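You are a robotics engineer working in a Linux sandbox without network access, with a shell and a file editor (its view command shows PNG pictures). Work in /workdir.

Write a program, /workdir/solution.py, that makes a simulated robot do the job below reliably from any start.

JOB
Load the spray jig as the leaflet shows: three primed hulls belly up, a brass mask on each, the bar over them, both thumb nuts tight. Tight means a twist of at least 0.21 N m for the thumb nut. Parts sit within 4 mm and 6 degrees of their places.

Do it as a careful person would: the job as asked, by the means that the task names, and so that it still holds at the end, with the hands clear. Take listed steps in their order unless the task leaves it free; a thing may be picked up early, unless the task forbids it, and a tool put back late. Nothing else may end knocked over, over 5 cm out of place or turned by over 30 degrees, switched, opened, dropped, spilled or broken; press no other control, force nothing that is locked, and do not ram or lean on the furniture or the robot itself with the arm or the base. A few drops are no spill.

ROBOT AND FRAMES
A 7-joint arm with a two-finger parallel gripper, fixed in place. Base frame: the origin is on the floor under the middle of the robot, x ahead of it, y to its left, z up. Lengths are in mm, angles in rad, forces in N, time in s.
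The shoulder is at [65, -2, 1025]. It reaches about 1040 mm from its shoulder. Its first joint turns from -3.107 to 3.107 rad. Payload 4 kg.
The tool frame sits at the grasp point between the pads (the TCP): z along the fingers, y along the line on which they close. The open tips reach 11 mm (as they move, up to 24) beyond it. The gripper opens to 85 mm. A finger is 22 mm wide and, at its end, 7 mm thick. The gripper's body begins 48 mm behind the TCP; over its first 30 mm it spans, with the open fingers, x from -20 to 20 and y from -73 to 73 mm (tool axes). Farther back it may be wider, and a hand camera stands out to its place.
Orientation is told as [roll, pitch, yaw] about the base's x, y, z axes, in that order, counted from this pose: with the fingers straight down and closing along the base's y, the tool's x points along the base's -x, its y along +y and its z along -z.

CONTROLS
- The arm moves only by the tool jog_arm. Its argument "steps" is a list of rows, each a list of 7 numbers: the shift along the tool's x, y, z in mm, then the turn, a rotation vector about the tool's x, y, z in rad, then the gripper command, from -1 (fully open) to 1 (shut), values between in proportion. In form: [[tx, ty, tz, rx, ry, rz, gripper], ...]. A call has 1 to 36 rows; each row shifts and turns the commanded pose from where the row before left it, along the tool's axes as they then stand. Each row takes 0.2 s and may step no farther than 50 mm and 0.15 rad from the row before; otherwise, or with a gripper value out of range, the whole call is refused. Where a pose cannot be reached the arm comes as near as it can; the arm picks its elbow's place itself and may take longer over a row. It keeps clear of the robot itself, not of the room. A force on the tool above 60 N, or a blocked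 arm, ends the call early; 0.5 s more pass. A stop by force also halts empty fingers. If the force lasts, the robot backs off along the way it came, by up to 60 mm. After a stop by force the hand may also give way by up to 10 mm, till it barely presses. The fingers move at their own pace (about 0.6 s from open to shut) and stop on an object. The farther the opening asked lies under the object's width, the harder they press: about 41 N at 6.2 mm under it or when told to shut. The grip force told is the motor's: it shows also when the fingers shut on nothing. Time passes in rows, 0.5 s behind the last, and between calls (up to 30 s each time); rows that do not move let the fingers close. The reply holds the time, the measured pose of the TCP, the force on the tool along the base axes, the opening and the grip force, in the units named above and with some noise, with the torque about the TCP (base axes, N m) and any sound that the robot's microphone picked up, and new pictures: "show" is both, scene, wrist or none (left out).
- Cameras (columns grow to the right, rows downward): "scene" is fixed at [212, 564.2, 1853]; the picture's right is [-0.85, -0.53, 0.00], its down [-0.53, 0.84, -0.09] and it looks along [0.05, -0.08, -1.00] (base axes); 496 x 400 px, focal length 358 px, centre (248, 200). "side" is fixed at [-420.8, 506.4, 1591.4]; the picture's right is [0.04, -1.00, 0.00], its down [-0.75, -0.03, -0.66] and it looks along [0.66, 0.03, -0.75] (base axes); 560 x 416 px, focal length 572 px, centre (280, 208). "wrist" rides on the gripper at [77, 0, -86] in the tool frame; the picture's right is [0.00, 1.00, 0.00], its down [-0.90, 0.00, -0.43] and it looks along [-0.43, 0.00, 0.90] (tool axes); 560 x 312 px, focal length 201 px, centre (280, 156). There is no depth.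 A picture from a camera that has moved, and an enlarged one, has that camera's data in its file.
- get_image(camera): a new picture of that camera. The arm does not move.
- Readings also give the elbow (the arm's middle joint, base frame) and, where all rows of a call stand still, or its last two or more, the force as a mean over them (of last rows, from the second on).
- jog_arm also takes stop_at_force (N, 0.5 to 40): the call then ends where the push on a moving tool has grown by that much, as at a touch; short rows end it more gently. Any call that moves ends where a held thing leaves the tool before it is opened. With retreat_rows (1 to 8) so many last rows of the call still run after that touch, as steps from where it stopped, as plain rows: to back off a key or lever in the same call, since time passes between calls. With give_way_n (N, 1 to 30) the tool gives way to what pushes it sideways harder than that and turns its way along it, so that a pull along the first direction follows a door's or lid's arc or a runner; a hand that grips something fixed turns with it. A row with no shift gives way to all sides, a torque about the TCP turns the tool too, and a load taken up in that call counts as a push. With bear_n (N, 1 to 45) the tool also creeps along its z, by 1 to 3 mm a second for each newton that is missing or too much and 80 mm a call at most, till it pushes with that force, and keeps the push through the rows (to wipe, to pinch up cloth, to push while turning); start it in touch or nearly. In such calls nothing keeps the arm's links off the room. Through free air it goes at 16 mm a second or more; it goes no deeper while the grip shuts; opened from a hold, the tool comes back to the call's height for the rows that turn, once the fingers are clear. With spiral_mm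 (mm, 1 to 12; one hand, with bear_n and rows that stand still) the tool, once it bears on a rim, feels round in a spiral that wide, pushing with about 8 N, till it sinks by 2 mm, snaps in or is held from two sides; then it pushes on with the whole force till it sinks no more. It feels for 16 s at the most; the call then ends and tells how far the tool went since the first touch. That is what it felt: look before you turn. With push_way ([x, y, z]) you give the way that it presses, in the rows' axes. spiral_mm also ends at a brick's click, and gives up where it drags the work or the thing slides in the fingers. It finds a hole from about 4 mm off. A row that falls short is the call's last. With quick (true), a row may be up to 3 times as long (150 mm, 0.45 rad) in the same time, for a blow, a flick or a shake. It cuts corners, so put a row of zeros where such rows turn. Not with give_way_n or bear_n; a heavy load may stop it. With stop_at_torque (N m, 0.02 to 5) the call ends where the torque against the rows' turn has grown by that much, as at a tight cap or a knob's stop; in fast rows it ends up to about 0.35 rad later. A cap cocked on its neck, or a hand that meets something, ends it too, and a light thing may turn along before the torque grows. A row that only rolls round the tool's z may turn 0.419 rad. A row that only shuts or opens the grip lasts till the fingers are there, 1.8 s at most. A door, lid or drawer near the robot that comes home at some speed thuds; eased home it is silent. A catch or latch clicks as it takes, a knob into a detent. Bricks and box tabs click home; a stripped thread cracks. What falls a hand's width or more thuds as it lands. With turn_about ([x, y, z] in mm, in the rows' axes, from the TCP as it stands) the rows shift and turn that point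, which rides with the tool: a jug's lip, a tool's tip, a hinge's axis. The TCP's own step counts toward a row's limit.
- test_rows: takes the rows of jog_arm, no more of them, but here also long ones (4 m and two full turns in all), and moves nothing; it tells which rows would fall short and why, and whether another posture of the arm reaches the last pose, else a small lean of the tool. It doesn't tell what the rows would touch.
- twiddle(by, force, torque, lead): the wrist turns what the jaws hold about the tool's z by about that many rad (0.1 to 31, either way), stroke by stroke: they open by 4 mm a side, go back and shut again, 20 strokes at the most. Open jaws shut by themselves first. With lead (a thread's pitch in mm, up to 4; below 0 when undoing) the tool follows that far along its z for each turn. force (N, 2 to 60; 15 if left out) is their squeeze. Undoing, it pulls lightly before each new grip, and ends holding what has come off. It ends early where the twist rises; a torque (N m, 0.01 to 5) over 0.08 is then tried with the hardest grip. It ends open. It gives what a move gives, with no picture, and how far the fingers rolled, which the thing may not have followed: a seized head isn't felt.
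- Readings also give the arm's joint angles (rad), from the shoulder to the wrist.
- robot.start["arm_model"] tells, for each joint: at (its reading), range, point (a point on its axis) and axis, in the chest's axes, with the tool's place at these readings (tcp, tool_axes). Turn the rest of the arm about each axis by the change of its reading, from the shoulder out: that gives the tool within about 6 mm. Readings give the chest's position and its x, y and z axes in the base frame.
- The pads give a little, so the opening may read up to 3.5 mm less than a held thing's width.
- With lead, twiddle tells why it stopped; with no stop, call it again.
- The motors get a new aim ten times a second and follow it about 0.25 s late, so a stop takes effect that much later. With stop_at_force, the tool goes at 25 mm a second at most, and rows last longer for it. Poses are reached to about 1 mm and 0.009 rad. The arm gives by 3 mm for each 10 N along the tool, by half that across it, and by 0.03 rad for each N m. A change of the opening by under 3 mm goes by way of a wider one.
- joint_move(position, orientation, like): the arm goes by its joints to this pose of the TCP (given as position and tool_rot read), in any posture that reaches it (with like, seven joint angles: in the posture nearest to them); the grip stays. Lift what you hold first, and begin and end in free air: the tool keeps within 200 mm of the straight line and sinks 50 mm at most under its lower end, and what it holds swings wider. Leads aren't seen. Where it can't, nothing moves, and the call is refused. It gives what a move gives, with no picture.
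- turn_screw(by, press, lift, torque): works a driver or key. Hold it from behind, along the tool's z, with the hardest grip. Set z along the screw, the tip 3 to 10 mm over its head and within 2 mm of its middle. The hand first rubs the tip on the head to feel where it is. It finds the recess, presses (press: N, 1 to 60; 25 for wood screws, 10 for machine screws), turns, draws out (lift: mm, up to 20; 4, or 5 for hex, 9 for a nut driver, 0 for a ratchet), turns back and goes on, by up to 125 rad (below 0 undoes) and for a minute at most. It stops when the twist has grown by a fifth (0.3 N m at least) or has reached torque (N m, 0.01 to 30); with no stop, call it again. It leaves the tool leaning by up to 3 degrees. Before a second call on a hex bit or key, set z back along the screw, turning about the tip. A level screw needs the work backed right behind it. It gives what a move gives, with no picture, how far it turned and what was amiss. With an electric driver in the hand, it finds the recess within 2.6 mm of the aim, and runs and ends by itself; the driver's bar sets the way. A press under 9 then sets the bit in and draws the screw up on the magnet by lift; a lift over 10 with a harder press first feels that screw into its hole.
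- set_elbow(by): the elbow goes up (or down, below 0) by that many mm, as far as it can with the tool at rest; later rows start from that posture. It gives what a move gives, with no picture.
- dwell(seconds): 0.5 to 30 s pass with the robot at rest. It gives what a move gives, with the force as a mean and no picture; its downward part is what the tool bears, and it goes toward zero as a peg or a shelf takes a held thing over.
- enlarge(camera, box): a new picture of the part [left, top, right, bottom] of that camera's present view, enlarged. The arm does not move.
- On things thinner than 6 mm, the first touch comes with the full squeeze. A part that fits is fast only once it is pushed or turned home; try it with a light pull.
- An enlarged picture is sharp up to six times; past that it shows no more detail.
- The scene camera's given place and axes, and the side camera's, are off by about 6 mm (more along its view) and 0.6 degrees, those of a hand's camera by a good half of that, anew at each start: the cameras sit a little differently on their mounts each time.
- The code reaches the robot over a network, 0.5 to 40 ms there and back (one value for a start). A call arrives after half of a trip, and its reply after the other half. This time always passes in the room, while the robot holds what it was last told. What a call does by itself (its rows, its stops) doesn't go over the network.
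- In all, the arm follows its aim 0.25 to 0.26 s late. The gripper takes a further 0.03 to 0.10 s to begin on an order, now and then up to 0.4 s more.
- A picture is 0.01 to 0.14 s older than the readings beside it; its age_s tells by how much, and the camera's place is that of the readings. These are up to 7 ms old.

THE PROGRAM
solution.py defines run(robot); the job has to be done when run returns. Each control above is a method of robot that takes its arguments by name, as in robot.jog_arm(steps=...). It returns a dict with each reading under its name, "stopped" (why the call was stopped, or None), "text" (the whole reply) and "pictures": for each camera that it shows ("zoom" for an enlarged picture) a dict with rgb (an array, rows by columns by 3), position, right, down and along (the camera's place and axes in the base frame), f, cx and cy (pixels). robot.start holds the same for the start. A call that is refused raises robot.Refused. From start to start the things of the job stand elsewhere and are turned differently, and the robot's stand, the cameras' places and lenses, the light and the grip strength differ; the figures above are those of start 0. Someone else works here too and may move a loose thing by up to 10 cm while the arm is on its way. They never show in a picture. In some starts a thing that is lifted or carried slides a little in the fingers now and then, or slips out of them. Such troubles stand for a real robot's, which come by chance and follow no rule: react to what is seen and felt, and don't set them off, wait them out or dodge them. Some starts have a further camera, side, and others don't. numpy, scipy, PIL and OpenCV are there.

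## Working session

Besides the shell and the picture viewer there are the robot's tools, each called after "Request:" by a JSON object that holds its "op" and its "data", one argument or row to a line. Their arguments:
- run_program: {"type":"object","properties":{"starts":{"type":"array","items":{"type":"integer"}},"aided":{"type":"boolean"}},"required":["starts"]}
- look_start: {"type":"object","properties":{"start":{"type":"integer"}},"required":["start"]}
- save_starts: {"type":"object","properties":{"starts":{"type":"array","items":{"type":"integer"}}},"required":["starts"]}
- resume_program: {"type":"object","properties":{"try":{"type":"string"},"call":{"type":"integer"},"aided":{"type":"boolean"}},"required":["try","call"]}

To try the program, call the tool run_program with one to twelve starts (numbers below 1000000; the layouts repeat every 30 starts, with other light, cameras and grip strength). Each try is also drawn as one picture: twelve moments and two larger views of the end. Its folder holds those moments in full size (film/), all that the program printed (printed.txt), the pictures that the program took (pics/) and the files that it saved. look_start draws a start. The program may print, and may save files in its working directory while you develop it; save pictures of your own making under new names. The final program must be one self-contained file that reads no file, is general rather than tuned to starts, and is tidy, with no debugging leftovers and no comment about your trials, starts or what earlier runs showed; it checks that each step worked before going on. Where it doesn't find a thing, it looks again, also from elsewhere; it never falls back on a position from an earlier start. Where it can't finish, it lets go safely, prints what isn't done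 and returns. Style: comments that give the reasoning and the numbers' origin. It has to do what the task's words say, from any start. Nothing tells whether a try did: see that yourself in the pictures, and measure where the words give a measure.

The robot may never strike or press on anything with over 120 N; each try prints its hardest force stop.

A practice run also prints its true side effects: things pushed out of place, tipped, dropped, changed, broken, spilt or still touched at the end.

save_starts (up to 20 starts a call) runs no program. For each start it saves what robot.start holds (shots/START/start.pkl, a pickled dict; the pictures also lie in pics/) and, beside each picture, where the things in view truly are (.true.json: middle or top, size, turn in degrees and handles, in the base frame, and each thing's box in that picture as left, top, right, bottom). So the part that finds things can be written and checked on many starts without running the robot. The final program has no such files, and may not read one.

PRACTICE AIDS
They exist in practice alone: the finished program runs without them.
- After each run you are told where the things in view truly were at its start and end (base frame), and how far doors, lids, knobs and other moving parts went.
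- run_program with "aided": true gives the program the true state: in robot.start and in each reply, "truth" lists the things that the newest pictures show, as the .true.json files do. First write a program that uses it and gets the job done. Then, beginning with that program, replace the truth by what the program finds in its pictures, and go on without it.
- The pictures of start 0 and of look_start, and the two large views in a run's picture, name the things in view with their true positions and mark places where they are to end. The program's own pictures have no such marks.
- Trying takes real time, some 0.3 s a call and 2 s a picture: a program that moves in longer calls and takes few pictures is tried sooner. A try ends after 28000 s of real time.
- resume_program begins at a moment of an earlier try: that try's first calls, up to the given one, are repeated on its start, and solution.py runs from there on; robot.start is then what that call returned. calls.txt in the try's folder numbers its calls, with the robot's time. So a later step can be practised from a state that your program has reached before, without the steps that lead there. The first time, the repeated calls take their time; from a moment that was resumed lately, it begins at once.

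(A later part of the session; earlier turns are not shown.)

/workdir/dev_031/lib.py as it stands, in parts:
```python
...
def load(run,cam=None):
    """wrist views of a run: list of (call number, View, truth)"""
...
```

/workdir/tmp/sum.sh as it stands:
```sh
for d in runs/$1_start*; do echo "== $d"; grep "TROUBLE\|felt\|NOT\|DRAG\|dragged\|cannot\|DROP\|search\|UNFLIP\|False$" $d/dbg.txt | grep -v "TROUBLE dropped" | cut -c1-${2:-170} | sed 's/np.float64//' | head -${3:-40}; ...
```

Request:
{"op": "run_program", "data": {
  "starts": [30,32,33,35,36,38,39,41,42,48,51,52]
}}

```text
start 30: the program ran to its end; ended at 972 s after 404 calls; force stops 0; side effects: none; picture: runs/032_start30/film.png
truly, at the start (base frame, mm): primed hull middle [38.0, 644.0, 749.0], turned 128.0 degrees; brass belly mask middle [641.0, 409.0, 761.0], turned 154.0 degrees; primed hull middle [105.0, 693.0, 749.0], turned -68.0 degrees; brass belly mask middle [488.0, 363.0, 761.0], turned 66.0 degrees; primed hull middle [178.0, 785.0, 749.0], turned -137.0 degrees; brass belly mask middle [528.0, 251.0, 761.0], turned 27.0 degrees; clamp bar middle [198.0, 450.0, 745.0], turned 137.0 degrees; thumb nut middle [315.0, 620.0, 749.0], turned 25.0 degrees; thumb nut middle [381.0, 307.0, 749.0], turned -48.0 degrees
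truly, at the end (base frame, mm): primed hull middle [365.0, 456.0, 761.0], turned 45.0 degrees; brass belly mask middle [365.0, 456.0, 774.0], turned -135.0 degrees; primed hull middle [319.0, 503.0, 761.0], turned 45.0 degrees; brass belly mask middle [272.0, 548.0, 774.0], turned -135.0 degrees; primed hull middle [272.0, 549.0, 761.0], turned 45.0 degrees; brass belly mask middle [318.0, 502.0, 774.0], turned 45.0 degrees; clamp bar middle [319.0, 502.0, 778.0], turned 135.0 degrees; thumb nut middle [236.0, 584.0, 792.0], turned 121.0 degrees; thumb nut middle [400.0, 420.0, 792.0], turned 62.0 degrees; spray jig leaflet middle [469.0, 653.0, 873.0], turned -45.0 degrees
The jig is loaded and both nuts are tight.
cpu 78

start 32: the program ran to its end; ended at 947 s after 360 calls; force stops 0; side effects: none; picture: runs/032_start32/film.png
truly, at the start (base frame, mm): primed hull middle [276.0, 339.0, 749.0], turned 107.0 degrees; brass belly mask middle [666.0, -24.0, 761.0], turned -39.0 degrees; primed hull middle [343.0, 431.0, 749.0], turned 46.0 degrees; brass belly mask middle [771.0, 12.0, 761.0], turned 154.0 degrees; primed hull middle [480.0, 574.0, 749.0], turned -151.0 degrees; brass belly mask middle [898.0, 158.0, 761.0], turned 35.0 degrees; clamp bar middle [444.0, 153.0, 745.0], turned 128.0 degrees; thumb nut middle [403.0, 379.0, 749.0], turned 11.0 degrees; thumb nut middle [684.0, -130.0, 749.0], turned 98.0 degrees; spray jig leaflet middle [717.0, 335.0, 873.0], turned -45.0 degrees; side slide middle [270.0, 564.0, 750.0], turned -49.0 degrees; side slide middle [174.0, 469.0, 750.0], turned -40.0 degrees
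truly, at the end (base frame, mm): primed hull middle [566.0, 184.0, 761.0], turned 45.0 degrees; brass belly mask middle [519.0, 230.0, 774.0], turned -135.0 degrees; primed hull middle [613.0, 137.0, 761.0], turned 45.0 degrees; brass belly mask middle [566.0, 184.0, 774.0], turned 45.0 degrees; primed hull middle [519.0, 230.0, 761.0], turned 45.0 degrees; brass belly mask middle [612.0, 137.0, 774.0], turned -135.0 degrees; clamp bar middle [566.0, 184.0, 778.0], turned 135.0 degrees; thumb nut middle [484.0, 266.0, 792.0], turned 102.0 degrees; thumb nut middle [648.0, 102.0, 792.0], turned -139.0 degrees; spray jig leaflet middle [717.0, 335.0, 873.0], turned -45.0 degrees
The jig is loaded and both nuts are tight.
cpu 89

start 33: the program ran to its end; ended at 1034 s after 464 calls; force stops 0; side effects: none; picture: runs/032_start33/film.png
truly, at the start (base frame, mm): primed hull middle [156.0, 557.0, 749.0], turned -40.0 degrees; brass belly mask middle [692.0, 227.0, 761.0], turned -139.0 degrees; primed hull middle [253.0, 707.0, 749.0], turned -38.0 degrees; brass belly mask middle [596.0, 319.0, 761.0], turned -44.0 degrees; primed hull middle [340.0, 786.0, 749.0], turned -99.0 degrees; brass belly mask middle [633.0, 373.0, 761.0], turned -46.0 degrees; clamp bar middle [353.0, 356.0, 745.0], turned -33.0 degrees; thumb nut middle [233.0, 481.0, 749.0], turned -138.0 degrees; thumb nut middle [590.0, 253.0, 749.0], turned -114.0 degrees; side slide middle [33.0, 751.0, 750.0], turned -40.0 degrees
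truly, at the end (base frame, mm): primed hull middle [471.0, 421.0, 761.0], turned 45.0 degrees; brass belly mask middle [470.0, 420.0, 774.0], turned -135.0 degrees; primed hull middle [424.0, 467.0, 761.0], turned 45.0 degrees; brass belly mask middle [377.0, 514.0, 774.0], turned 45.0 degrees; primed hull middle [378.0, 514.0, 761.0], turned 45.0 degrees; brass belly mask middle [424.0, 467.0, 774.0], turned 45.0 degrees; clamp bar middle [424.0, 467.0, 778.0], turned 135.0 degrees; thumb nut middle [342.0, 549.0, 792.0], turned -71.0 degrees; thumb nut middle [506.0, 385.0, 792.0], turned -15.0 degrees; spray jig leaflet middle [575.0, 618.0, 873.0], turned -45.0 degrees
The jig is loaded and both nuts are tight.
cpu 79

start 35: the program ran to its end; ended at 999 s after 373 calls; force stops 0; side effects: none; picture: runs/032_start35/film.png
truly, at the start (base frame, mm): primed hull middle [357.0, 795.0, 749.0], turned 41.0 degrees; brass belly mask middle [783.0, 339.0, 761.0], turned -48.0 degrees; primed hull middle [142.0, 557.0, 749.0], turned 33.0 degrees; brass belly mask middle [578.0, 95.0, 761.0], turned 18.0 degrees; primed hull middle [294.0, 577.0, 749.0], turned -140.0 degrees; brass belly mask middle [581.0, 266.0, 761.0], turned -137.0 degrees; clamp bar middle [328.0, 320.0, 745.0], turned -50.0 degrees; thumb nut middle [271.0, 463.0, 749.0], turned -4.0 degrees; thumb nut middle [636.0, 223.0, 749.0], turned 157.0 degrees; spray jig leaflet middle [575.0, 547.0, 873.0], turned -45.0 degrees
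truly, at the end (base frame, mm): primed hull middle [378.0, 443.0, 761.0], turned 45.0 degrees; brass belly mask middle [471.0, 350.0, 774.0], turned -135.0 degrees; primed hull middle [424.0, 396.0, 761.0], turned 45.0 degrees; brass belly mask middle [424.0, 396.0, 774.0], turned 45.0 degrees; primed hull middle [471.0, 350.0, 761.0], turned 45.0 degrees; brass belly mask middle [378.0, 443.0, 774.0], turned 45.0 degrees; clamp bar middle [424.0, 397.0, 778.0], turned -45.0 degrees; thumb nut middle [342.0, 478.0, 792.0], turned 16.0 degrees; thumb nut middle [506.0, 314.0, 792.0], turned -88.0 degrees; spray jig leaflet middle [575.0, 547.0, 873.0], turned -45.0 degrees
The jig is loaded and both nuts are tight.
cpu 99

start 36: the program ran to its end; ended at 969 s after 368 calls; force stops 0; side effects: none; picture: runs/032_start36/film.png
truly, at the start (base frame, mm): primed hull middle [344.0, 795.0, 749.0], turned -100.0 degrees; brass belly mask middle [580.0, 150.0, 761.0], turned 85.0 degrees; primed hull middle [217.0, 588.0, 749.0], turned 28.0 degrees; brass belly mask middle [677.0, 252.0, 761.0], turned 120.0 degrees; primed hull middle [275.0, 687.0, 749.0], turned -49.0 degrees; brass belly mask middle [773.0, 313.0, 761.0], turned 173.0 degrees; clamp bar middle [386.0, 332.0, 745.0], turned -43.0 degrees; thumb nut middle [289.0, 474.0, 749.0], turned -25.0 degrees; thumb nut middle [578.0, 287.0, 749.0], turned 174.0 degrees; side slide middle [68.0, 716.0, 750.0], turned -40.0 degrees
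truly, at the end (base frame, mm): primed hull middle [413.0, 479.0, 761.0], turned 45.0 degrees; brass belly mask middle [459.0, 432.0, 774.0], turned -135.0 degrees; primed hull middle [507.0, 385.0, 761.0], turned 45.0 degrees; brass belly mask middle [413.0, 478.0, 774.0], turned -135.0 degrees; primed hull middle [459.0, 431.0, 761.0], turned 45.0 degrees; brass belly mask middle [507.0, 384.0, 774.0], turned 45.0 degrees; clamp bar middle [460.0, 431.0, 778.0], turned 135.0 degrees; thumb nut middle [378.0, 513.0, 792.0], turned 70.0 degrees; thumb nut middle [542.0, 349.0, 792.0], turned -45.0 degrees; spray jig leaflet middle [595.0, 558.0, 873.0], turned -41.0 degrees
The jig is loaded and both nuts are tight.
cpu 75

start 38: the program ran to its end; ended at 927 s after 344 calls; force stops 0; side effects: none; picture: runs/032_start38/film.png
truly, at the start (base frame, mm): primed hull middle [46.0, 695.0, 749.0], turned -59.0 degrees; brass belly mask middle [497.0, 244.0, 761.0], turned -43.0 degrees; primed hull middle [200.0, 759.0, 749.0], turned 128.0 degrees; brass belly mask middle [549.0, 321.0, 761.0], turned 120.0 degrees; primed hull middle [154.0, 607.0, 749.0], turned -44.0 degrees; brass belly mask middle [674.0, 394.0, 761.0], turned -155.0 degrees; clamp bar middle [351.0, 392.0, 745.0], turned -44.0 degrees; thumb nut middle [249.0, 583.0, 749.0], turned 44.0 degrees; thumb nut middle [440.0, 569.0, 749.0], turned -75.0 degrees
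truly, at the end (base frame, mm): primed hull middle [389.0, 502.0, 761.0], turned 45.0 degrees; brass belly mask middle [389.0, 502.0, 774.0], turned 45.0 degrees; primed hull middle [342.0, 548.0, 761.0], turned 45.0 degrees; brass belly mask middle [342.0, 548.0, 774.0], turned -135.0 degrees; primed hull middle [436.0, 455.0, 761.0], turned 45.0 degrees; brass belly mask middle [436.0, 455.0, 774.0], turned -135.0 degrees; clamp bar middle [390.0, 502.0, 778.0], turned -45.0 degrees; thumb nut middle [471.0, 420.0, 792.0], turned 69.0 degrees; thumb nut middle [307.0, 584.0, 792.0], turned -121.0 degrees; spray jig leaflet middle [540.0, 653.0, 873.0], turned -45.0 degrees
The jig is loaded and both nuts are tight.
cpu 77

start 39: the program ran to its end; ended at 1015 s after 432 calls; force stops 0; side effects: none; picture: runs/032_start39/film.png
truly, at the start (base frame, mm): primed hull middle [149.0, 528.0, 749.0], turned -5.0 degrees; brass belly mask middle [594.0, 147.0, 761.0], turned 171.0 degrees; primed hull middle [213.0, 606.0, 749.0], turned -55.0 degrees; brass belly mask middle [585.0, 279.0, 761.0], turned -113.0 degrees; primed hull middle [278.0, 753.0, 749.0], turned 102.0 degrees; brass belly mask middle [825.0, 294.0, 761.0], turned 144.0 degrees; clamp bar middle [288.0, 330.0, 745.0], turned -46.0 degrees; thumb nut middle [252.0, 495.0, 749.0], turned 142.0 degrees; thumb nut middle [522.0, 202.0, 749.0], turned -160.0 degrees; side slide middle [33.0, 681.0, 750.0], turned -40.0 degrees; hull core insert middle [-4.0, 767.0, 756.0], turned 129.0 degrees; side slide middle [129.0, 777.0, 750.0], turned -49.0 degrees
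truly, at the end (base frame, mm): primed hull middle [471.0, 349.0, 761.0], turned 45.0 degrees; brass belly mask middle [425.0, 396.0, 774.0], turned -135.0 degrees; primed hull middle [425.0, 396.0, 761.0], turned 45.0 degrees; brass belly mask middle [378.0, 443.0, 774.0], turned 45.0 degrees; primed hull middle [377.0, 443.0, 761.0], turned 45.0 degrees; brass belly mask middle [471.0, 350.0, 774.0], turned 45.0 degrees; clamp bar middle [424.0, 397.0, 778.0], turned -45.0 degrees; thumb nut middle [342.0, 478.0, 792.0], turned -138.0 degrees; thumb nut middle [506.0, 314.0, 792.0], turned -42.0 degrees; spray jig leaflet middle [579.0, 542.0, 873.0], turned -46.0 degrees
The jig is loaded and both nuts are tight.
cpu 96

start 41: the program ran to its end; ended at 1074 s after 403 calls; force stops 0; side effects: none; picture: runs/032_start41/film.png
truly, at the start (base frame, mm): primed hull middle [149.0, 685.0, 749.0], turned -3.0 degrees; brass belly mask middle [609.0, 376.0, 761.0], turned 69.0 degrees; primed hull middle [242.0, 547.0, 749.0], turned -27.0 degrees; brass belly mask middle [685.0, 286.0, 761.0], turned -57.0 degrees; primed hull middle [243.0, 771.0, 749.0], turned -93.0 degrees; brass belly mask middle [749.0, 363.0, 761.0], turned -120.0 degrees; clamp bar middle [458.0, 357.0, 745.0], turned -39.0 degrees; thumb nut middle [314.0, 619.0, 749.0], turned 147.0 degrees; thumb nut middle [576.0, 504.0, 749.0], turned -91.0 degrees
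truly, at the end (base frame, mm): primed hull middle [460.0, 502.0, 761.0], turned 45.0 degrees; brass belly mask middle [413.0, 549.0, 774.0], turned -135.0 degrees; primed hull middle [507.0, 456.0, 761.0], turned 45.0 degrees; brass belly mask middle [460.0, 502.0, 774.0], turned 45.0 degrees; primed hull middle [413.0, 549.0, 761.0], turned 45.0 degrees; brass belly mask middle [506.0, 456.0, 774.0], turned 45.0 degrees; clamp bar middle [459.0, 503.0, 778.0], turned 135.0 degrees; thumb nut middle [542.0, 420.0, 792.0], turned 169.0 degrees; thumb nut middle [378.0, 584.0, 792.0], turned 22.0 degrees; spray jig leaflet middle [611.0, 653.0, 873.0], turned -45.0 degrees
The jig is loaded and both nuts are tight.
cpu 109

start 42: the program ran to its end; ended at 1049 s after 471 calls; force stops 0; side effects: none; picture: runs/032_start42/film.png
truly, at the start (base frame, mm): primed hull middle [444.0, 327.0, 749.0], turned -45.0 degrees; brass belly mask middle [782.0, 22.0, 761.0], turned 49.0 degrees; primed hull middle [501.0, 588.0, 749.0], turned 55.0 degrees; brass belly mask middle [839.0, -66.0, 761.0], turned 132.0 degrees; primed hull middle [508.0, 473.0, 749.0], turned 23.0 degrees; brass belly mask middle [891.0, 45.0, 761.0], turned -139.0 degrees; clamp bar middle [512.0, 126.0, 745.0], turned -40.0 degrees; thumb nut middle [386.0, 479.0, 749.0], turned 117.0 degrees; thumb nut middle [696.0, 23.0, 749.0], turned 125.0 degrees
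truly, at the end (base frame, mm): primed hull middle [684.0, 138.0, 761.0], turned 45.0 degrees; brass belly mask middle [590.0, 230.0, 774.0], turned 45.0 degrees; primed hull middle [638.0, 185.0, 761.0], turned 45.0 degrees; brass belly mask middle [637.0, 184.0, 774.0], turned 45.0 degrees; primed hull middle [590.0, 230.0, 761.0], turned 45.0 degrees; brass belly mask middle [683.0, 137.0, 774.0], turned 45.0 degrees; clamp bar middle [637.0, 184.0, 778.0], turned -45.0 degrees; thumb nut middle [554.0, 266.0, 792.0], turned 177.0 degrees; thumb nut middle [718.0, 102.0, 792.0], turned -99.0 degrees; spray jig leaflet middle [783.0, 293.0, 873.0], turned -48.0 degrees
The jig is loaded and both nuts are tight.
cpu 85

start 48: the program ran to its end; ended at 1187 s after 470 calls; force stops 0; side effects: none; picture: runs/032_start48/film.png
truly, at the start (base frame, mm): primed hull middle [303.0, 672.0, 749.0], turned 44.0 degrees; brass belly mask middle [714.0, 334.0, 761.0], turned 118.0 degrees; primed hull middle [214.0, 609.0, 749.0], turned 121.0 degrees; brass belly mask middle [530.0, 296.0, 761.0], turned 46.0 degrees; primed hull middle [294.0, 822.0, 749.0], turned 33.0 degrees; brass belly mask middle [623.0, 456.0, 761.0], turned 140.0 degrees; clamp bar middle [375.0, 405.0, 745.0], turned 142.0 degrees; thumb nut middle [141.0, 765.0, 749.0], turned -61.0 degrees; thumb nut middle [583.0, 269.0, 749.0], turned -115.0 degrees
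truly, at the end (base frame, mm): primed hull middle [460.0, 502.0, 761.0], turned 45.0 degrees; brass belly mask middle [507.0, 456.0, 774.0], turned -135.0 degrees; primed hull middle [507.0, 456.0, 761.0], turned 45.0 degrees; brass belly mask middle [413.0, 549.0, 774.0], turned -135.0 degrees; primed hull middle [413.0, 549.0, 761.0], turned 45.0 degrees; brass belly mask middle [459.0, 502.0, 774.0], turned -135.0 degrees; clamp bar middle [460.0, 502.0, 778.0], turned 135.0 degrees; thumb nut middle [378.0, 584.0, 792.0], turned -6.0 degrees; thumb nut middle [542.0, 420.0, 792.0], turned -168.0 degrees; spray jig leaflet middle [611.0, 653.0, 873.0], turned -45.0 degrees
The jig is loaded and both nuts are tight.
cpu 149

start 51: the program ran to its end; ended at 914 s after 332 calls; force stops 0; side effects: none; picture: runs/032_start51/film.png
truly, at the start (base frame, mm): primed hull middle [227.0, 584.0, 749.0], turned 146.0 degrees; brass belly mask middle [564.0, 229.0, 761.0], turned -25.0 degrees; primed hull middle [161.0, 737.0, 749.0], turned -84.0 degrees; brass belly mask middle [626.0, 137.0, 761.0], turned -119.0 degrees; primed hull middle [302.0, 686.0, 749.0], turned 147.0 degrees; brass belly mask middle [615.0, 326.0, 761.0], turned 150.0 degrees; clamp bar middle [366.0, 350.0, 745.0], turned 126.0 degrees; thumb nut middle [128.0, 616.0, 749.0], turned 10.0 degrees; thumb nut middle [547.0, 146.0, 749.0], turned -44.0 degrees; side slide middle [33.0, 751.0, 750.0], turned -40.0 degrees
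truly, at the end (base frame, mm): primed hull middle [471.0, 420.0, 761.0], turned 45.0 degrees; brass belly mask middle [424.0, 467.0, 774.0], turned 45.0 degrees; primed hull middle [377.0, 513.0, 761.0], turned 45.0 degrees; brass belly mask middle [471.0, 420.0, 774.0], turned -136.0 degrees; primed hull middle [425.0, 468.0, 761.0], turned 45.0 degrees; brass belly mask middle [378.0, 514.0, 774.0], turned -136.0 degrees; clamp bar middle [424.0, 467.0, 778.0], turned 135.0 degrees; thumb nut middle [342.0, 549.0, 792.0], turned 73.0 degrees; thumb nut middle [506.0, 385.0, 792.0], turned 60.0 degrees; spray jig leaflet middle [575.0, 618.0, 873.0], turned -45.0 degrees
The jig is loaded and both nuts are tight.
cpu 73

start 52: the program ran to its end; ended at 1063 s after 468 calls; force stops 0; side effects: none; picture: runs/032_start52/film.png
truly, at the start (base frame, mm): primed hull middle [226.0, 414.0, 749.0], turned -6.0 degrees; brass belly mask middle [680.0, -47.0, 761.0], turned -51.0 degrees; primed hull middle [374.0, 573.0, 749.0], turned -87.0 degrees; brass belly mask middle [762.0, 126.0, 761.0], turned 144.0 degrees; primed hull middle [453.0, 461.0, 749.0], turned 127.0 degrees; brass belly mask middle [895.0, 189.0, 761.0], turned 32.0 degrees; clamp bar middle [548.0, 143.0, 745.0], turned -43.0 degrees; thumb nut middle [346.0, 354.0, 749.0], turned -120.0 degrees; thumb nut middle [650.0, 278.0, 749.0], turned 34.0 degrees
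truly, at the end (base frame, mm): primed hull middle [566.0, 254.0, 761.0], turned 45.0 degrees; brass belly mask middle [518.0, 301.0, 774.0], turned -135.0 degrees; primed hull middle [519.0, 301.0, 761.0], turned 45.0 degrees; brass belly mask middle [566.0, 254.0, 774.0], turned 45.0 degrees; primed hull middle [612.0, 208.0, 761.0], turned 45.0 degrees; brass belly mask middle [612.0, 208.0, 774.0], turned 46.0 degrees; clamp bar middle [565.0, 254.0, 778.0], turned -45.0 degrees; thumb nut middle [648.0, 173.0, 792.0], turned -70.0 degrees; thumb nut middle [484.0, 337.0, 792.0], turned 127.0 degrees; spray jig leaflet middle [709.0, 411.0, 873.0], turned -44.0 degrees
The jig is loaded and both nuts are tight.
cpu 135
```

```bash
cd /workdir; for d in runs/032_start*; do echo "== $d" twist $(grep twist $d/dbg.txt | awk '{print $3}'); grep "TROUBLE\|felt\|NOT\|DRAG\|cannot\|search\|UNFLIP" $d/dbg.txt | sed 's/np.float64//; s/search \([a-z]*\) 3 \[[^]]*\]/S \1/' | cut -c1-130 | head -12; done
```

```text
== runs/032_start30 twist 0.36 0.4
[88] TROUBLE the fingers met something beside the hull 57.3 (84.5,300.5,35.1 yaw -1.7 tilt 163.0)
[145]   felt (-0.1 0.7 -2.5 | -3 12 -18) None
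== runs/032_start32 twist 0.39 0.39
[187] TROUBLE stopped in row 8: the held thing left the tool; the commande 0.0 (-60.9,-321.0,100.2 yaw -38.0 tilt 179.7)
[205] S mask ('(-63.9,-319.8,0.2 yaw -127.1 tilt 6.8)', (0.76), '?')
== runs/032_start33 twist 0.38 0.38
[104] DRAG hull D835 lean 0.5 [-17. -19.  -0.]
== runs/032_start35 twist 0.42 0.39
[213] TROUBLE stopped in row 8: the held thing left the tool; the commande 0.0 (83.4,-283.0,107.7 yaw -23.3 tilt 179.9)
[231] S mask ('(79.4,-282.3,-0.1 yaw -110.6 tilt 2.1)', (0.79), '?')
== runs/032_start36 twist 0.39 0.39
[91] TROUBLE the fingers met something beside the hull 57.1 (160.2,328.8,33.9 yaw 34.8 tilt 156.8)
[229]   felt (2.6 0.9 -3.9 | 6 -2 -16) None
== runs/032_start38 twist 0.39 0.4
[198]   felt (-0.4 -0.2 -1.2 | -6 -4 -4) None
[225]   felt (-0.6 -0.4 -0.2 | 0 15 -15) None
== runs/032_start39 twist 0.38 0.36
[109] TROUBLE stopped in row 9: the held thing left the tool; the commande 0.0 (136.3,336.3,97.7 yaw 56.9 tilt 168.4)
[127] S hull ('(146.3,356.8,1.1 yaw 56.4 tilt 1.9)', (0.87), '?')
== runs/032_start41 twist 0.39 0.39
[48]   felt (1.0 -1.0 2.9 | -5 -10 7) None
[149] TROUBLE stopped in row 11: the held thing left the tool; the command 0.0 (17.5,-194.7,121.9 yaw -63.4 tilt 179.7)
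[167] S mask ('(18.1,-194.8,-0.8 yaw -171.3 tilt 0.4)', (0.82), '?')
[200] TROUBLE the fingers shut to 0 mm, which is not the mask 0.0 (6.4,-312.1,46.7 yaw -13.4 tilt 179.9)
== runs/032_start42 twist 0.36 0.36
[36] TROUBLE the fingers shut to 0 mm, which is not the hull 0.2 (125.2,289.3,25.3 yaw -22.1 tilt 179.7)
== runs/032_start48 twist 0.39 0.39
[134] TROUBLE stopped in row 9: the held thing left the tool; the commande 0.0 (-66.6,-111.5,123.0 yaw -29.6 tilt 179.6)
[152] S mask ('(-77.4,-128.6,5.8 yaw 179.1 tilt 6.8)', (0.77), '?')
[284] TROUBLE stopped in row 8: the held thing left the tool; the commande 0.3 (-50.4,-203.3,105.7 yaw 29.0 tilt 180.0)
[302] S nut ('(-130.6,-228.6,18.8 yaw -52.4 tilt 179.8)', (0.89), '?')
[335] S nut ('(-148.2,-236.2,14.5 yaw -1.7 tilt 90.4)', (0.9), '?')
[367] S nut ('(-139.5,-239.5,0.9 yaw 17.1 tilt 2.3)', (0.9), '?')
== runs/032_start51 twist 0.41 0.4
[33] TROUBLE the fingers shut to 0 mm, which is not the hull 0.0 (-57.7,234.5,26.0 yaw 100.7 tilt 179.6)
== runs/032_start52 twist 0.31 0.33
[180] TROUBLE the fingers shut to 0 mm, which is not the mask 0.0 (175.4,-278.6,48.9 yaw -10.2 tilt 151.2)
[337] DRAG nut D651 lean 0.0 [-11.  23.  -0.]
```

View /workdir/runs/032_start42/film.png

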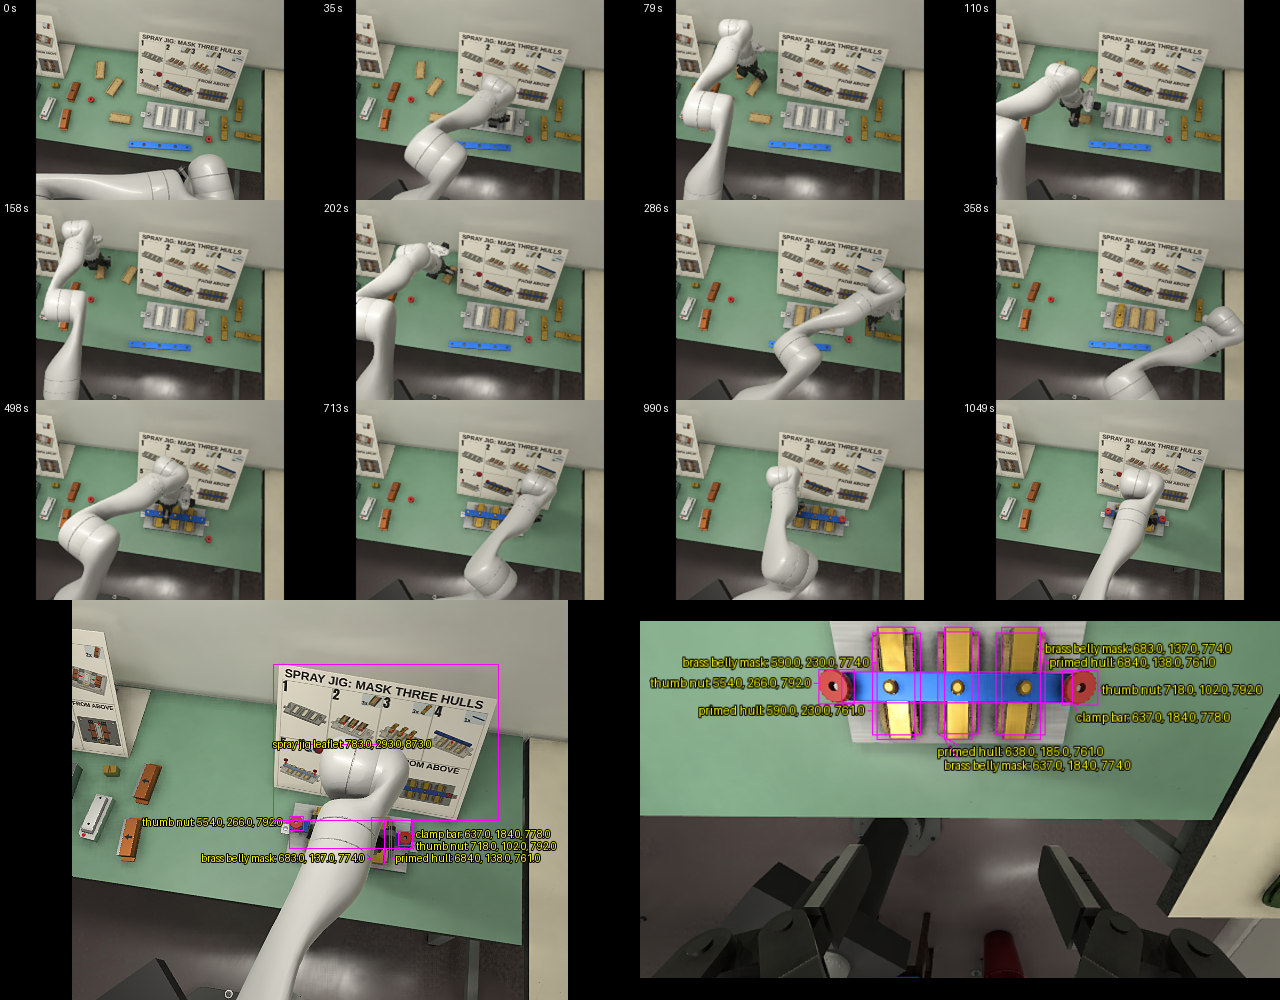

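```bash
cd /workdir && python3 - <<'E'
import pickle,numpy as np,glob
for d in sorted(glob.glob('runs/032_start*'))+sorted(glob.glob('runs/028_start*'))+sorted(glob.glob('runs/022_start*')):
    s,calls=pickle.load(open(d+'/log.pkl','rb')); out=[]; cur=[]
    for name,k,r in calls:
        if name=='jog_arm' and len(k['steps'])==1 and abs(k['steps'][0][5]-0.02)<1e-9: cur.append((r['torque'][2],r['grip_force'],r['width']))
        elif cur: out.append(np.array(cur)); cur=[]
    print(d[5:],*[f"| n{len(c)} grip {c[:,1].mean():.0f} last24 {c[-24:,0].mean():.2f} last8 {c[-8:,0].mean():.2f} sd {np.diff(c[:,0]).std()/1.41:.2f}" for c in out])
    if d.endswith('32_start52'):
        for c in out: print(np.convolve(c[:,0],np.ones(5)/5,'valid')[::3].round(2), c[::6,2])
E
grep -B4 -A4 "met something" runs/032_start30/dbg.txt runs/032_start36/dbg.txt | cut -c17-150
```

```text
032_start30 | n65 grip 27 last24 0.22 last8 0.11 sd 0.04 | n34 grip 27 last24 0.25 last8 0.40 sd 0.05
032_start32 | n24 grip 43 last24 0.33 last8 0.39 sd 0.06 | n9 grip 43 last24 0.37 last8 0.39 sd 0.04
032_start33 | n65 grip 32 last24 0.26 last8 0.20 sd 0.06 | n65 grip 32 last24 0.24 last8 0.34 sd 0.07
032_start35 | n8 grip 33 last24 0.42 last8 0.42 sd 0.05 | n15 grip 33 last24 0.27 last8 0.39 sd 0.04
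032_start36 | n14 grip 27 last24 0.32 last8 0.39 sd 0.06 | n19 grip 27 last24 0.26 last8 0.39 sd 0.05
032_start38 | n8 grip 38 last24 0.39 last8 0.39 sd 0.07 | n30 grip 38 last24 0.25 last8 0.40 sd 0.05
032_start39 | n24 grip 23 last24 0.25 last8 0.38 sd 0.04 | n65 grip 23 last24 0.23 last8 0.33 sd 0.06
032_start41 | n13 grip 34 last24 0.31 last8 0.39 sd 0.04 | n8 grip 34 last24 0.39 last8 0.39 sd 0.04
032_start42 | n65 grip 23 last24 0.19 last8 0.28 sd 0.04 | n65 grip 23 last24 0.27 last8 0.20 sd 0.04
032_start48 | n10 grip 43 last24 0.35 last8 0.39 sd 0.06 | n7 grip 43 last24 0.45 last8 0.45 sd 0.03
032_start51 | n7 grip 33 last24 0.47 last8 0.47 sd 0.07 | n16 grip 33 last24 0.33 last8 0.40 sd 0.04
032_start52 | n65 grip 20 last24 0.19 last8 0.21 sd 0.05 | n65 grip 20 last24 0.23 last8 0.23 sd 0.05
[0.09 0.23 0.34 0.3  0.24 0.22 0.19 0.15 0.13 0.1  0.17 0.31 0.3  0.25
 0.21 0.2  0.17 0.13 0.1  0.14 0.28] [27.9 27.6 27.9 28.6 28.6 27.6 27.7 27.8 28.6 28.2 27.5]
[0.24 0.22 0.2  0.15 0.15 0.12 0.19 0.3  0.34 0.25 0.23 0.23 0.18 0.14
 0.11 0.17 0.23 0.35 0.36 0.24 0.22] [28.1 28.3 28.1 27.7 27.5 28.  28.3 28.2 27.4 27.6 28.1]
028_start1 | n15 grip 39 last24 0.31 last8 0.38 sd 0.07 | n29 grip 39 last24 0.35 last8 0.40 sd 0.06
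028_start14 | n8 grip 25 last24 0.39 last8 0.39 sd 0.05 | n11 grip 25 last24 0.38 last8 0.39 sd 0.05
028_start15 | n12 grip 35 last24 0.37 last8 0.40 sd 0.04 | n18 grip 35 last24 0.27 last8 0.39 sd 0.06
028_start19 | n15 grip 21 last24 0.32 last8 0.39 sd 0.04 | n29 grip 21 last24 0.29 last8 0.40 sd 0.05
028_start23 | n25 grip 44 last24 0.29 last8 0.41 sd 0.06 | n7 grip 44 last24 0.44 last8 0.44 sd 0.08
028_start27 | n38 grip 24 last24 0.27 last8 0.42 sd 0.05 | n29 grip 24 last24 0.26 last8 0.39 sd 0.05
028_start4 | n28 grip 35 last24 0.26 last8 0.39 sd 0.06 | n15 grip 35 last24 0.30 last8 0.39 sd 0.03
028_start7 | n13 grip 39 last24 0.36 last8 0.38 sd 0.09 | n6 grip 39 last24 0.54 last8 0.54 sd 0.05
022_start11 | n28 grip 21 last24 0.27 last8 0.41 sd 0.04 | n65 grip 21 last24 0.20 last8 0.19 sd 0.05
022_start12 | n7 grip 43 last24 0.44 last8 0.44 sd 0.08 | n10 grip 43 last24 0.36 last8 0.39 sd 0.06
022_start13 | n9 grip 39 last24 0.36 last8 0.39 sd 0.06 | n23 grip 39 last24 0.31 last8 0.39 sd 0.07
022_start17 | n8 grip 42 last24 0.39 last8 0.39 sd 0.06 | n21 grip 42 last24 0.26 last8 0.39 sd 0.07
022_start18 | n13 grip 32 last24 0.35 last8 0.38 sd 0.07 | n13 grip 32 last24 0.37 last8 0.39 sd 0.05
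022_start19
022_start20 | n10 grip 36 last24 0.38 last8 0.40 sd 0.09 | n17 grip 36 last24 0.31 last8 0.40 sd 0.05
022_start22 | n9 grip 39 last24 0.38 last8 0.39 sd 0.05 | n11 grip 39 last24 0.37 last8 0.40 sd 0.07
022_start23 | n12 grip 44 last24 0.31 last8 0.40 sd 0.05 | n10 grip 44 last24 0.37 last8 0.41 sd 0.04
022_start24 | n65 grip 24 last24 0.25 last8 0.22 sd 0.05 | n65 grip 24 last24 0.24 last8 0.30 sd 0.05
022_start25
022_start26 | n28 grip 24 last24 0.24 last8 0.39 sd 0.04 | n65 grip 24 last24 0.23 last8 0.33 sd 0.05
/dbg.txt-[76]   put (0.5 -0.6 0.0 | 0 0 -1) true ?
/dbg.txt-[79]   touch -0.6
/dbg.txt-[81] plan hull D795 lean 0.3/0.3 left 0.0 w40.7 cost 3.9 False
/dbg.txt-[85] measure hull ? 0.88 1.08
/dbg.txt:[88] TROUBLE the fingers met something beside the hull 57.3 (84.5,300.5,35.1 yaw -1.7 tilt 163.0)
/dbg.txt-[94] stock m? m? m? b? n? n? h?
/dbg.txt-[94] plan hull D720 lean 0.0/0.0 left 0.0 w40.7 cost 0.8 True
/dbg.txt-[98] measure hull ? 0.79 1.11
/dbg.txt-[98] plan hull D719 lean 0.0/0.0 left 0.0 w40.7 cost 0.8 True

/dbg.txt-[80] plan hull D846 lean 0.4/0.4 left 0.0 w40.7 cost 4.7 False
/dbg.txt-[84] measure hull ? 0.89 0.95
/dbg.txt-[84] plan hull D844 lean 0.4/0.4 left 0.0 w40.7 cost 4.7 False
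/dbg.txt-[88] measure hull ? 0.88 0.94
/dbg.txt:[91] TROUBLE the fingers met something beside the hull 57.1 (160.2,328.8,33.9 yaw 34.8 tilt 156.8)
/dbg.txt-[97] stock m? m? m? n? b? n? h?
/dbg.txt-[97] plan hull D778 lean 0.2/0.2 left 0.0 w40.7 cost 2.7 True
/dbg.txt-[101] measure hull ? 0.82 0.9
/dbg.txt-[101] plan hull D778 lean 0.2/0.2 left 0.0 w40.7 cost 2.7 False
```

```bash
cd /workdir; ls; ls dev; ls runs | tail -15; grep -n "def to_rest" -A60 dev/*.py | head -120
```

```text
dev
dev_022
dev_028
dev_031
pics
runs
shots
solution.py
start0
tmp
a_geom.py
b_vision.py
base0.py
build.sh
c_arm.py
d_plan.py
e_job.py
final.py
fit0.py
lib.py
truth.py
y_block.py
y_drag.py
y_drop.py
y_flip.py
z_dev.py
031_start20
031_start26
031_start6
032_start30
032_start32
032_start33
032_start35
032_start36
032_start38
032_start39
032_start41
032_start42
032_start48
032_start51
032_start52
dev/d_plan.py:165:    def to_rest(self, grasps, obstacles):
dev/d_plan.py-166-        """A grasp that moves its part to bare bench where it is easier to take, or None."""
dev/d_plan.py-167-        room = cv2.distanceTransform(self.bare.astype(np.uint8), cv2.DIST_L2, 5) * self.plan.cell
dev/d_plan.py-168-        spots = [pose(*spot) for spot in self.plan.points[::8, ::8][room[::8, ::8] > 25]]
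dev/d_plan.py-169-        for grasp in grasps[:4] + grasps[4::len(grasps) // 6 + 1]:
dev/d_plan.py-170-            part, options = grasp.part, []
dev/d_plan.py-171-            rest = grasp.attitude @ grasp.held  # then brought to stand on the origin
dev/d_plan.py-172-            rest[:3, 3] -= np.r_[carry(rest, part.shape.middle)[:2], carry(rest, part.shape.corners)[:, 2].min()]
dev/d_plan.py-173-            for spot, turn in itertools.product(spots, (0, -0.4, 0.4, -0.8, 0.8, -1.3, 1.3, -1.8, 1.8)):
dev/d_plan.py-174-                distance = self.arm.distance(spot)
dev/d_plan.py-175-                # A hull's nose that points at the robot asks for a roll that the wrist lacks.
dev/d_plan.py-176-                nose_in = part.kind == "hull" and abs(wrap(turn + heading(rest))) > 2.6
dev/d_plan.py-177-                if 420 < distance < max(self.arm.distance(part.frame) - 40, 660) and not nose_in:
dev/d_plan.py-178-                    options.append((max(distance - 660, 0) + 0.2 * apart(spot, part.frame) + 30 * abs(turn),
dev/d_plan.py-179-                                    spot @ pose(yaw=self.arm.bearing(spot) + turn) @ rest))
dev/d_plan.py-180-            # What is let go aslant needs room to settle, and the fingers room to draw back from under it.
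dev/d_plan.py-181-            spread = np.ptp(carry(rest, part.shape.corners)[:, 2]) / 4 if tilt(rest) > 0.3 else 0
dev/d_plan.py-182-            backs = (0, DRAW_BACK) if part.is_tipped() else (0,)
dev/d_plan.py-183-            for _, place in sorted(options, key=lambda option: option[0]):
dev/d_plan.py-184-                points, hand = carry(place, part.shape.skin[::8]), place @ inverse(grasp.held)
dev/d_plan.py-185-                if (self.plan.read(room, points).min() > 12 + spread and obstacles.query(points)[0].min() > 22 + spread
dev/d_plan.py-186-                        and all(self.access(obstacles, hand @ pose(z=-back), grasp.opening) > 5 for back in backs)):
dev/d_plan.py-187-                    grasp.place = place
dev/d_plan.py-188-                    return grasp
dev/d_plan.py-189-        return None
dev/d_plan.py-190-
dev/d_plan.py-191-    def choose(self, parts, seat):
dev/d_plan.py-192-        """The best next move for one of these parts: to the seat if that can be done."""
dev/d_plan.py-193-        obstacles = {part: self.obstacles(part) for part in parts}
dev/d_plan.py-194-        plain = {part: self.grasps(part, obstacles[part]) for part in parts}
dev/d_plan.py-195-        moves = [self.to_seat(plain[part], seat, obstacles[part]) for part in parts]
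dev/d_plan.py-196-        if not any(moves):
dev/d_plan.py-197-            moves = [self.to_rest(plain[part], obstacles[part]) for part in parts]
dev/d_plan.py-198-        return min(filter(None, moves), key=lambda grasp: grasp.cost + apart(grasp.part.frame, seat) / 200,
dev/d_plan.py-199-                   default=None)
dev/d_plan.py-200-
dev/d_plan.py-201-    def drag(self, part):
dev/d_plan.py-202-        """(part, first hand pose, shift) for shut fingertips that slide a part to where it can be taken."""
dev/d_plan.py-203-        obstacles, own, points = self.obstacles(part), cKDTree(part.skin()), part.skin()[::4]
dev/d_plan.py-204-        bearing = self.arm.bearing(part.frame)
dev/d_plan.py-205-        hands = []
dev/d_plan.py-206-        turns = sorted(np.arange(-10, 11) * 0.15, key=abs)
dev/d_plan.py-207-        for lean, turn, point in itertools.product(OUTWARD_LEANS, turns, carry(part.frame, DRAG_POINTS[part.kind])):
dev/d_plan.py-208-            corner = 11 * (np.cos(lean) * unit(bearing + turn) + [0, 0, np.sin(lean)]) if lean else 0
dev/d_plan.py-209-            hand = hand_pose(point + corner, bearing + turn, lean) @ pose(z=-tip_reach(0))
dev/d_plan.py-210-            if self.access(obstacles, hand, 0) > 3 and self.room(own, raised(hand, 5), 0) > 0:
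dev/d_plan.py-211-                hands.append(hand)
dev/d_plan.py-212-        least = min(obstacles.query(points)[0].min() - 1, 8.0)
dev/d_plan.py-213-        for length, way in itertools.product((25, 60, 100, 150, 200), sorted(np.arange(-7, 9) * np.pi / 8, key=abs)):
dev/d_plan.py-214-            shift = -length * unit(bearing + way)
dev/d_plan.py-215-            swept = np.concatenate([points + share * shift for share in np.linspace(0, 1, length // 10 + 2)])
dev/d_plan.py-216-            # The part itself hides the bench up to about 20 mm around it.
dev/d_plan.py-217-            unseen = swept[self.plan.read(self.bare, swept) == 0]
dev/d_plan.py-218-            if obstacles.query(swept)[0].min() < least or (own.query(unseen)[0] > 20).any():
dev/d_plan.py-219-                continue
dev/d_plan.py-220-            hand = next((hand for hand in hands if self.access(obstacles, pose(*shift) @ hand, 0) > 3), None)
dev/d_plan.py-221-            # It may turn a little on the way, and should be within reach all the same.
dev/d_plan.py-222-            ends = [pose(*shift) @ part.frame @ pose(yaw=turn) for turn in (0, -length / 500, length / 500)]
dev/d_plan.py-223-            if hand is not None and all(self.grasps(Part(part.kind, end), obstacles) for end in ends):
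dev/d_plan.py-224-                return part, hand, shift
dev/d_plan.py-225-        return None
```

```bash
cd /workdir; cp -r dev dev_032; cat tmp/sub.py; cat dev/final.py; grep -n "def read" -A8 dev/*.py | head -30
```

```text
def sub(path, pairs):
    s=open(path).read()
    for old,new in pairs:
        if isinstance(old,tuple): old=s[s.index(old[0]):s.index(old[1])]
        assert s.count(old)==1,(path,old,s.count(old))
        s=s.replace(old,new)
    open(path,'w').write(s)
import re,ast,builtins
text=''
for f in ('a_geom','b_vision','c_arm','d_plan','e_job'):
    t=''.join(l for l in open(f'/workdir/dev/{f}.py') if not re.match(r'\s*(dbg\(|LOG\.)',l))
    text+=t.strip('\n')+'\n\n\n'
text=text.rstrip('\n')+'\n'
tree=ast.parse(text)
open('/workdir/solution.py','w').write(text)
# crude lint: unused names, undefined names, long lines
loads={n.id for n in ast.walk(tree) if isinstance(n,ast.Name) and isinstance(n.ctx,ast.Load)}
attrs={n.attr for n in ast.walk(tree) if isinstance(n,ast.Attribute) and isinstance(n.ctx,ast.Load)}
stores={n.id for n in ast.walk(tree) if isinstance(n,ast.Name) and isinstance(n.ctx,ast.Store)}
defs={n.name for n in ast.walk(tree) if isinstance(n,(ast.FunctionDef,ast.ClassDef))}
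imps={(a.asname or a.name) for n in ast.walk(tree) if isinstance(n,(ast.Import,ast.ImportFrom)) for a in n.names}
args={a.arg for n in ast.walk(tree) if isinstance(n,ast.arguments) for a in n.args+n.kwonlyargs+([n.vararg] if n.vararg else [])+([n.kwarg] if n.kwarg else [])}
exc={n.name for n in ast.walk(tree) if isinstance(n,ast.ExceptHandler)}
print('unused',sorted((stores|defs|imps)-loads-attrs-{'_','__init__','run'}))
print('undefined',sorted(loads-stores-defs-imps-args-exc-set(dir(builtins))))
print('unused attrs',sorted({n.attr for n in ast.walk(tree) if isinstance(n,ast.Attribute) and isinstance(n.ctx,ast.Store)}-attrs))
for f in ast.walk(tree):
    if isinstance(f,ast.FunctionDef):
        l={n.id for n in ast.walk(f) if isinstance(n,ast.Name) and isinstance(n.ctx,ast.Load)}
        s={n.id for n in ast.walk(f) if isinstance(n,ast.Name) and isinstance(n.ctx,ast.Store)}|{a.arg for a in f.args.args}
        if s-l-{'_','self'}: print('in',f.name,s-l-{'_','self'})
lines=text.split('\n'); print(len(lines),'lines; long:',[(i+1,len(l)) for i,l in enumerate(lines) if len(l)>120])
dev/b_vision.py:222:    def read(self, image, points):
dev/b_vision.py-223-        """A map's values under these points; 0 outside the grid."""
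dev/b_vision.py-224-        cells = carry(inverse(pose(*self.points[0, 0], heading(self.frame))), points) / self.cell
dev/b_vision.py-225-        return map_coordinates(image.astype(np.float32), [cells[:, 1], cells[:, 0]], order=0)
dev/b_vision.py-226-
dev/b_vision.py-227-    def mean_over(self, image, yaw, boxes, without=()):
dev/b_vision.py-228-        """At each cell, the image's mean over these (y, length, width) boxes, turned by yaw."""
dev/b_vision.py-229-        span = max(np.hypot(length / 2, abs(y) + width / 2) for y, length, width in boxes)
dev/b_vision.py-230-        steps = np.arange(-int(span / self.cell) - 1, int(span / self.cell) + 2) * self.cell
```

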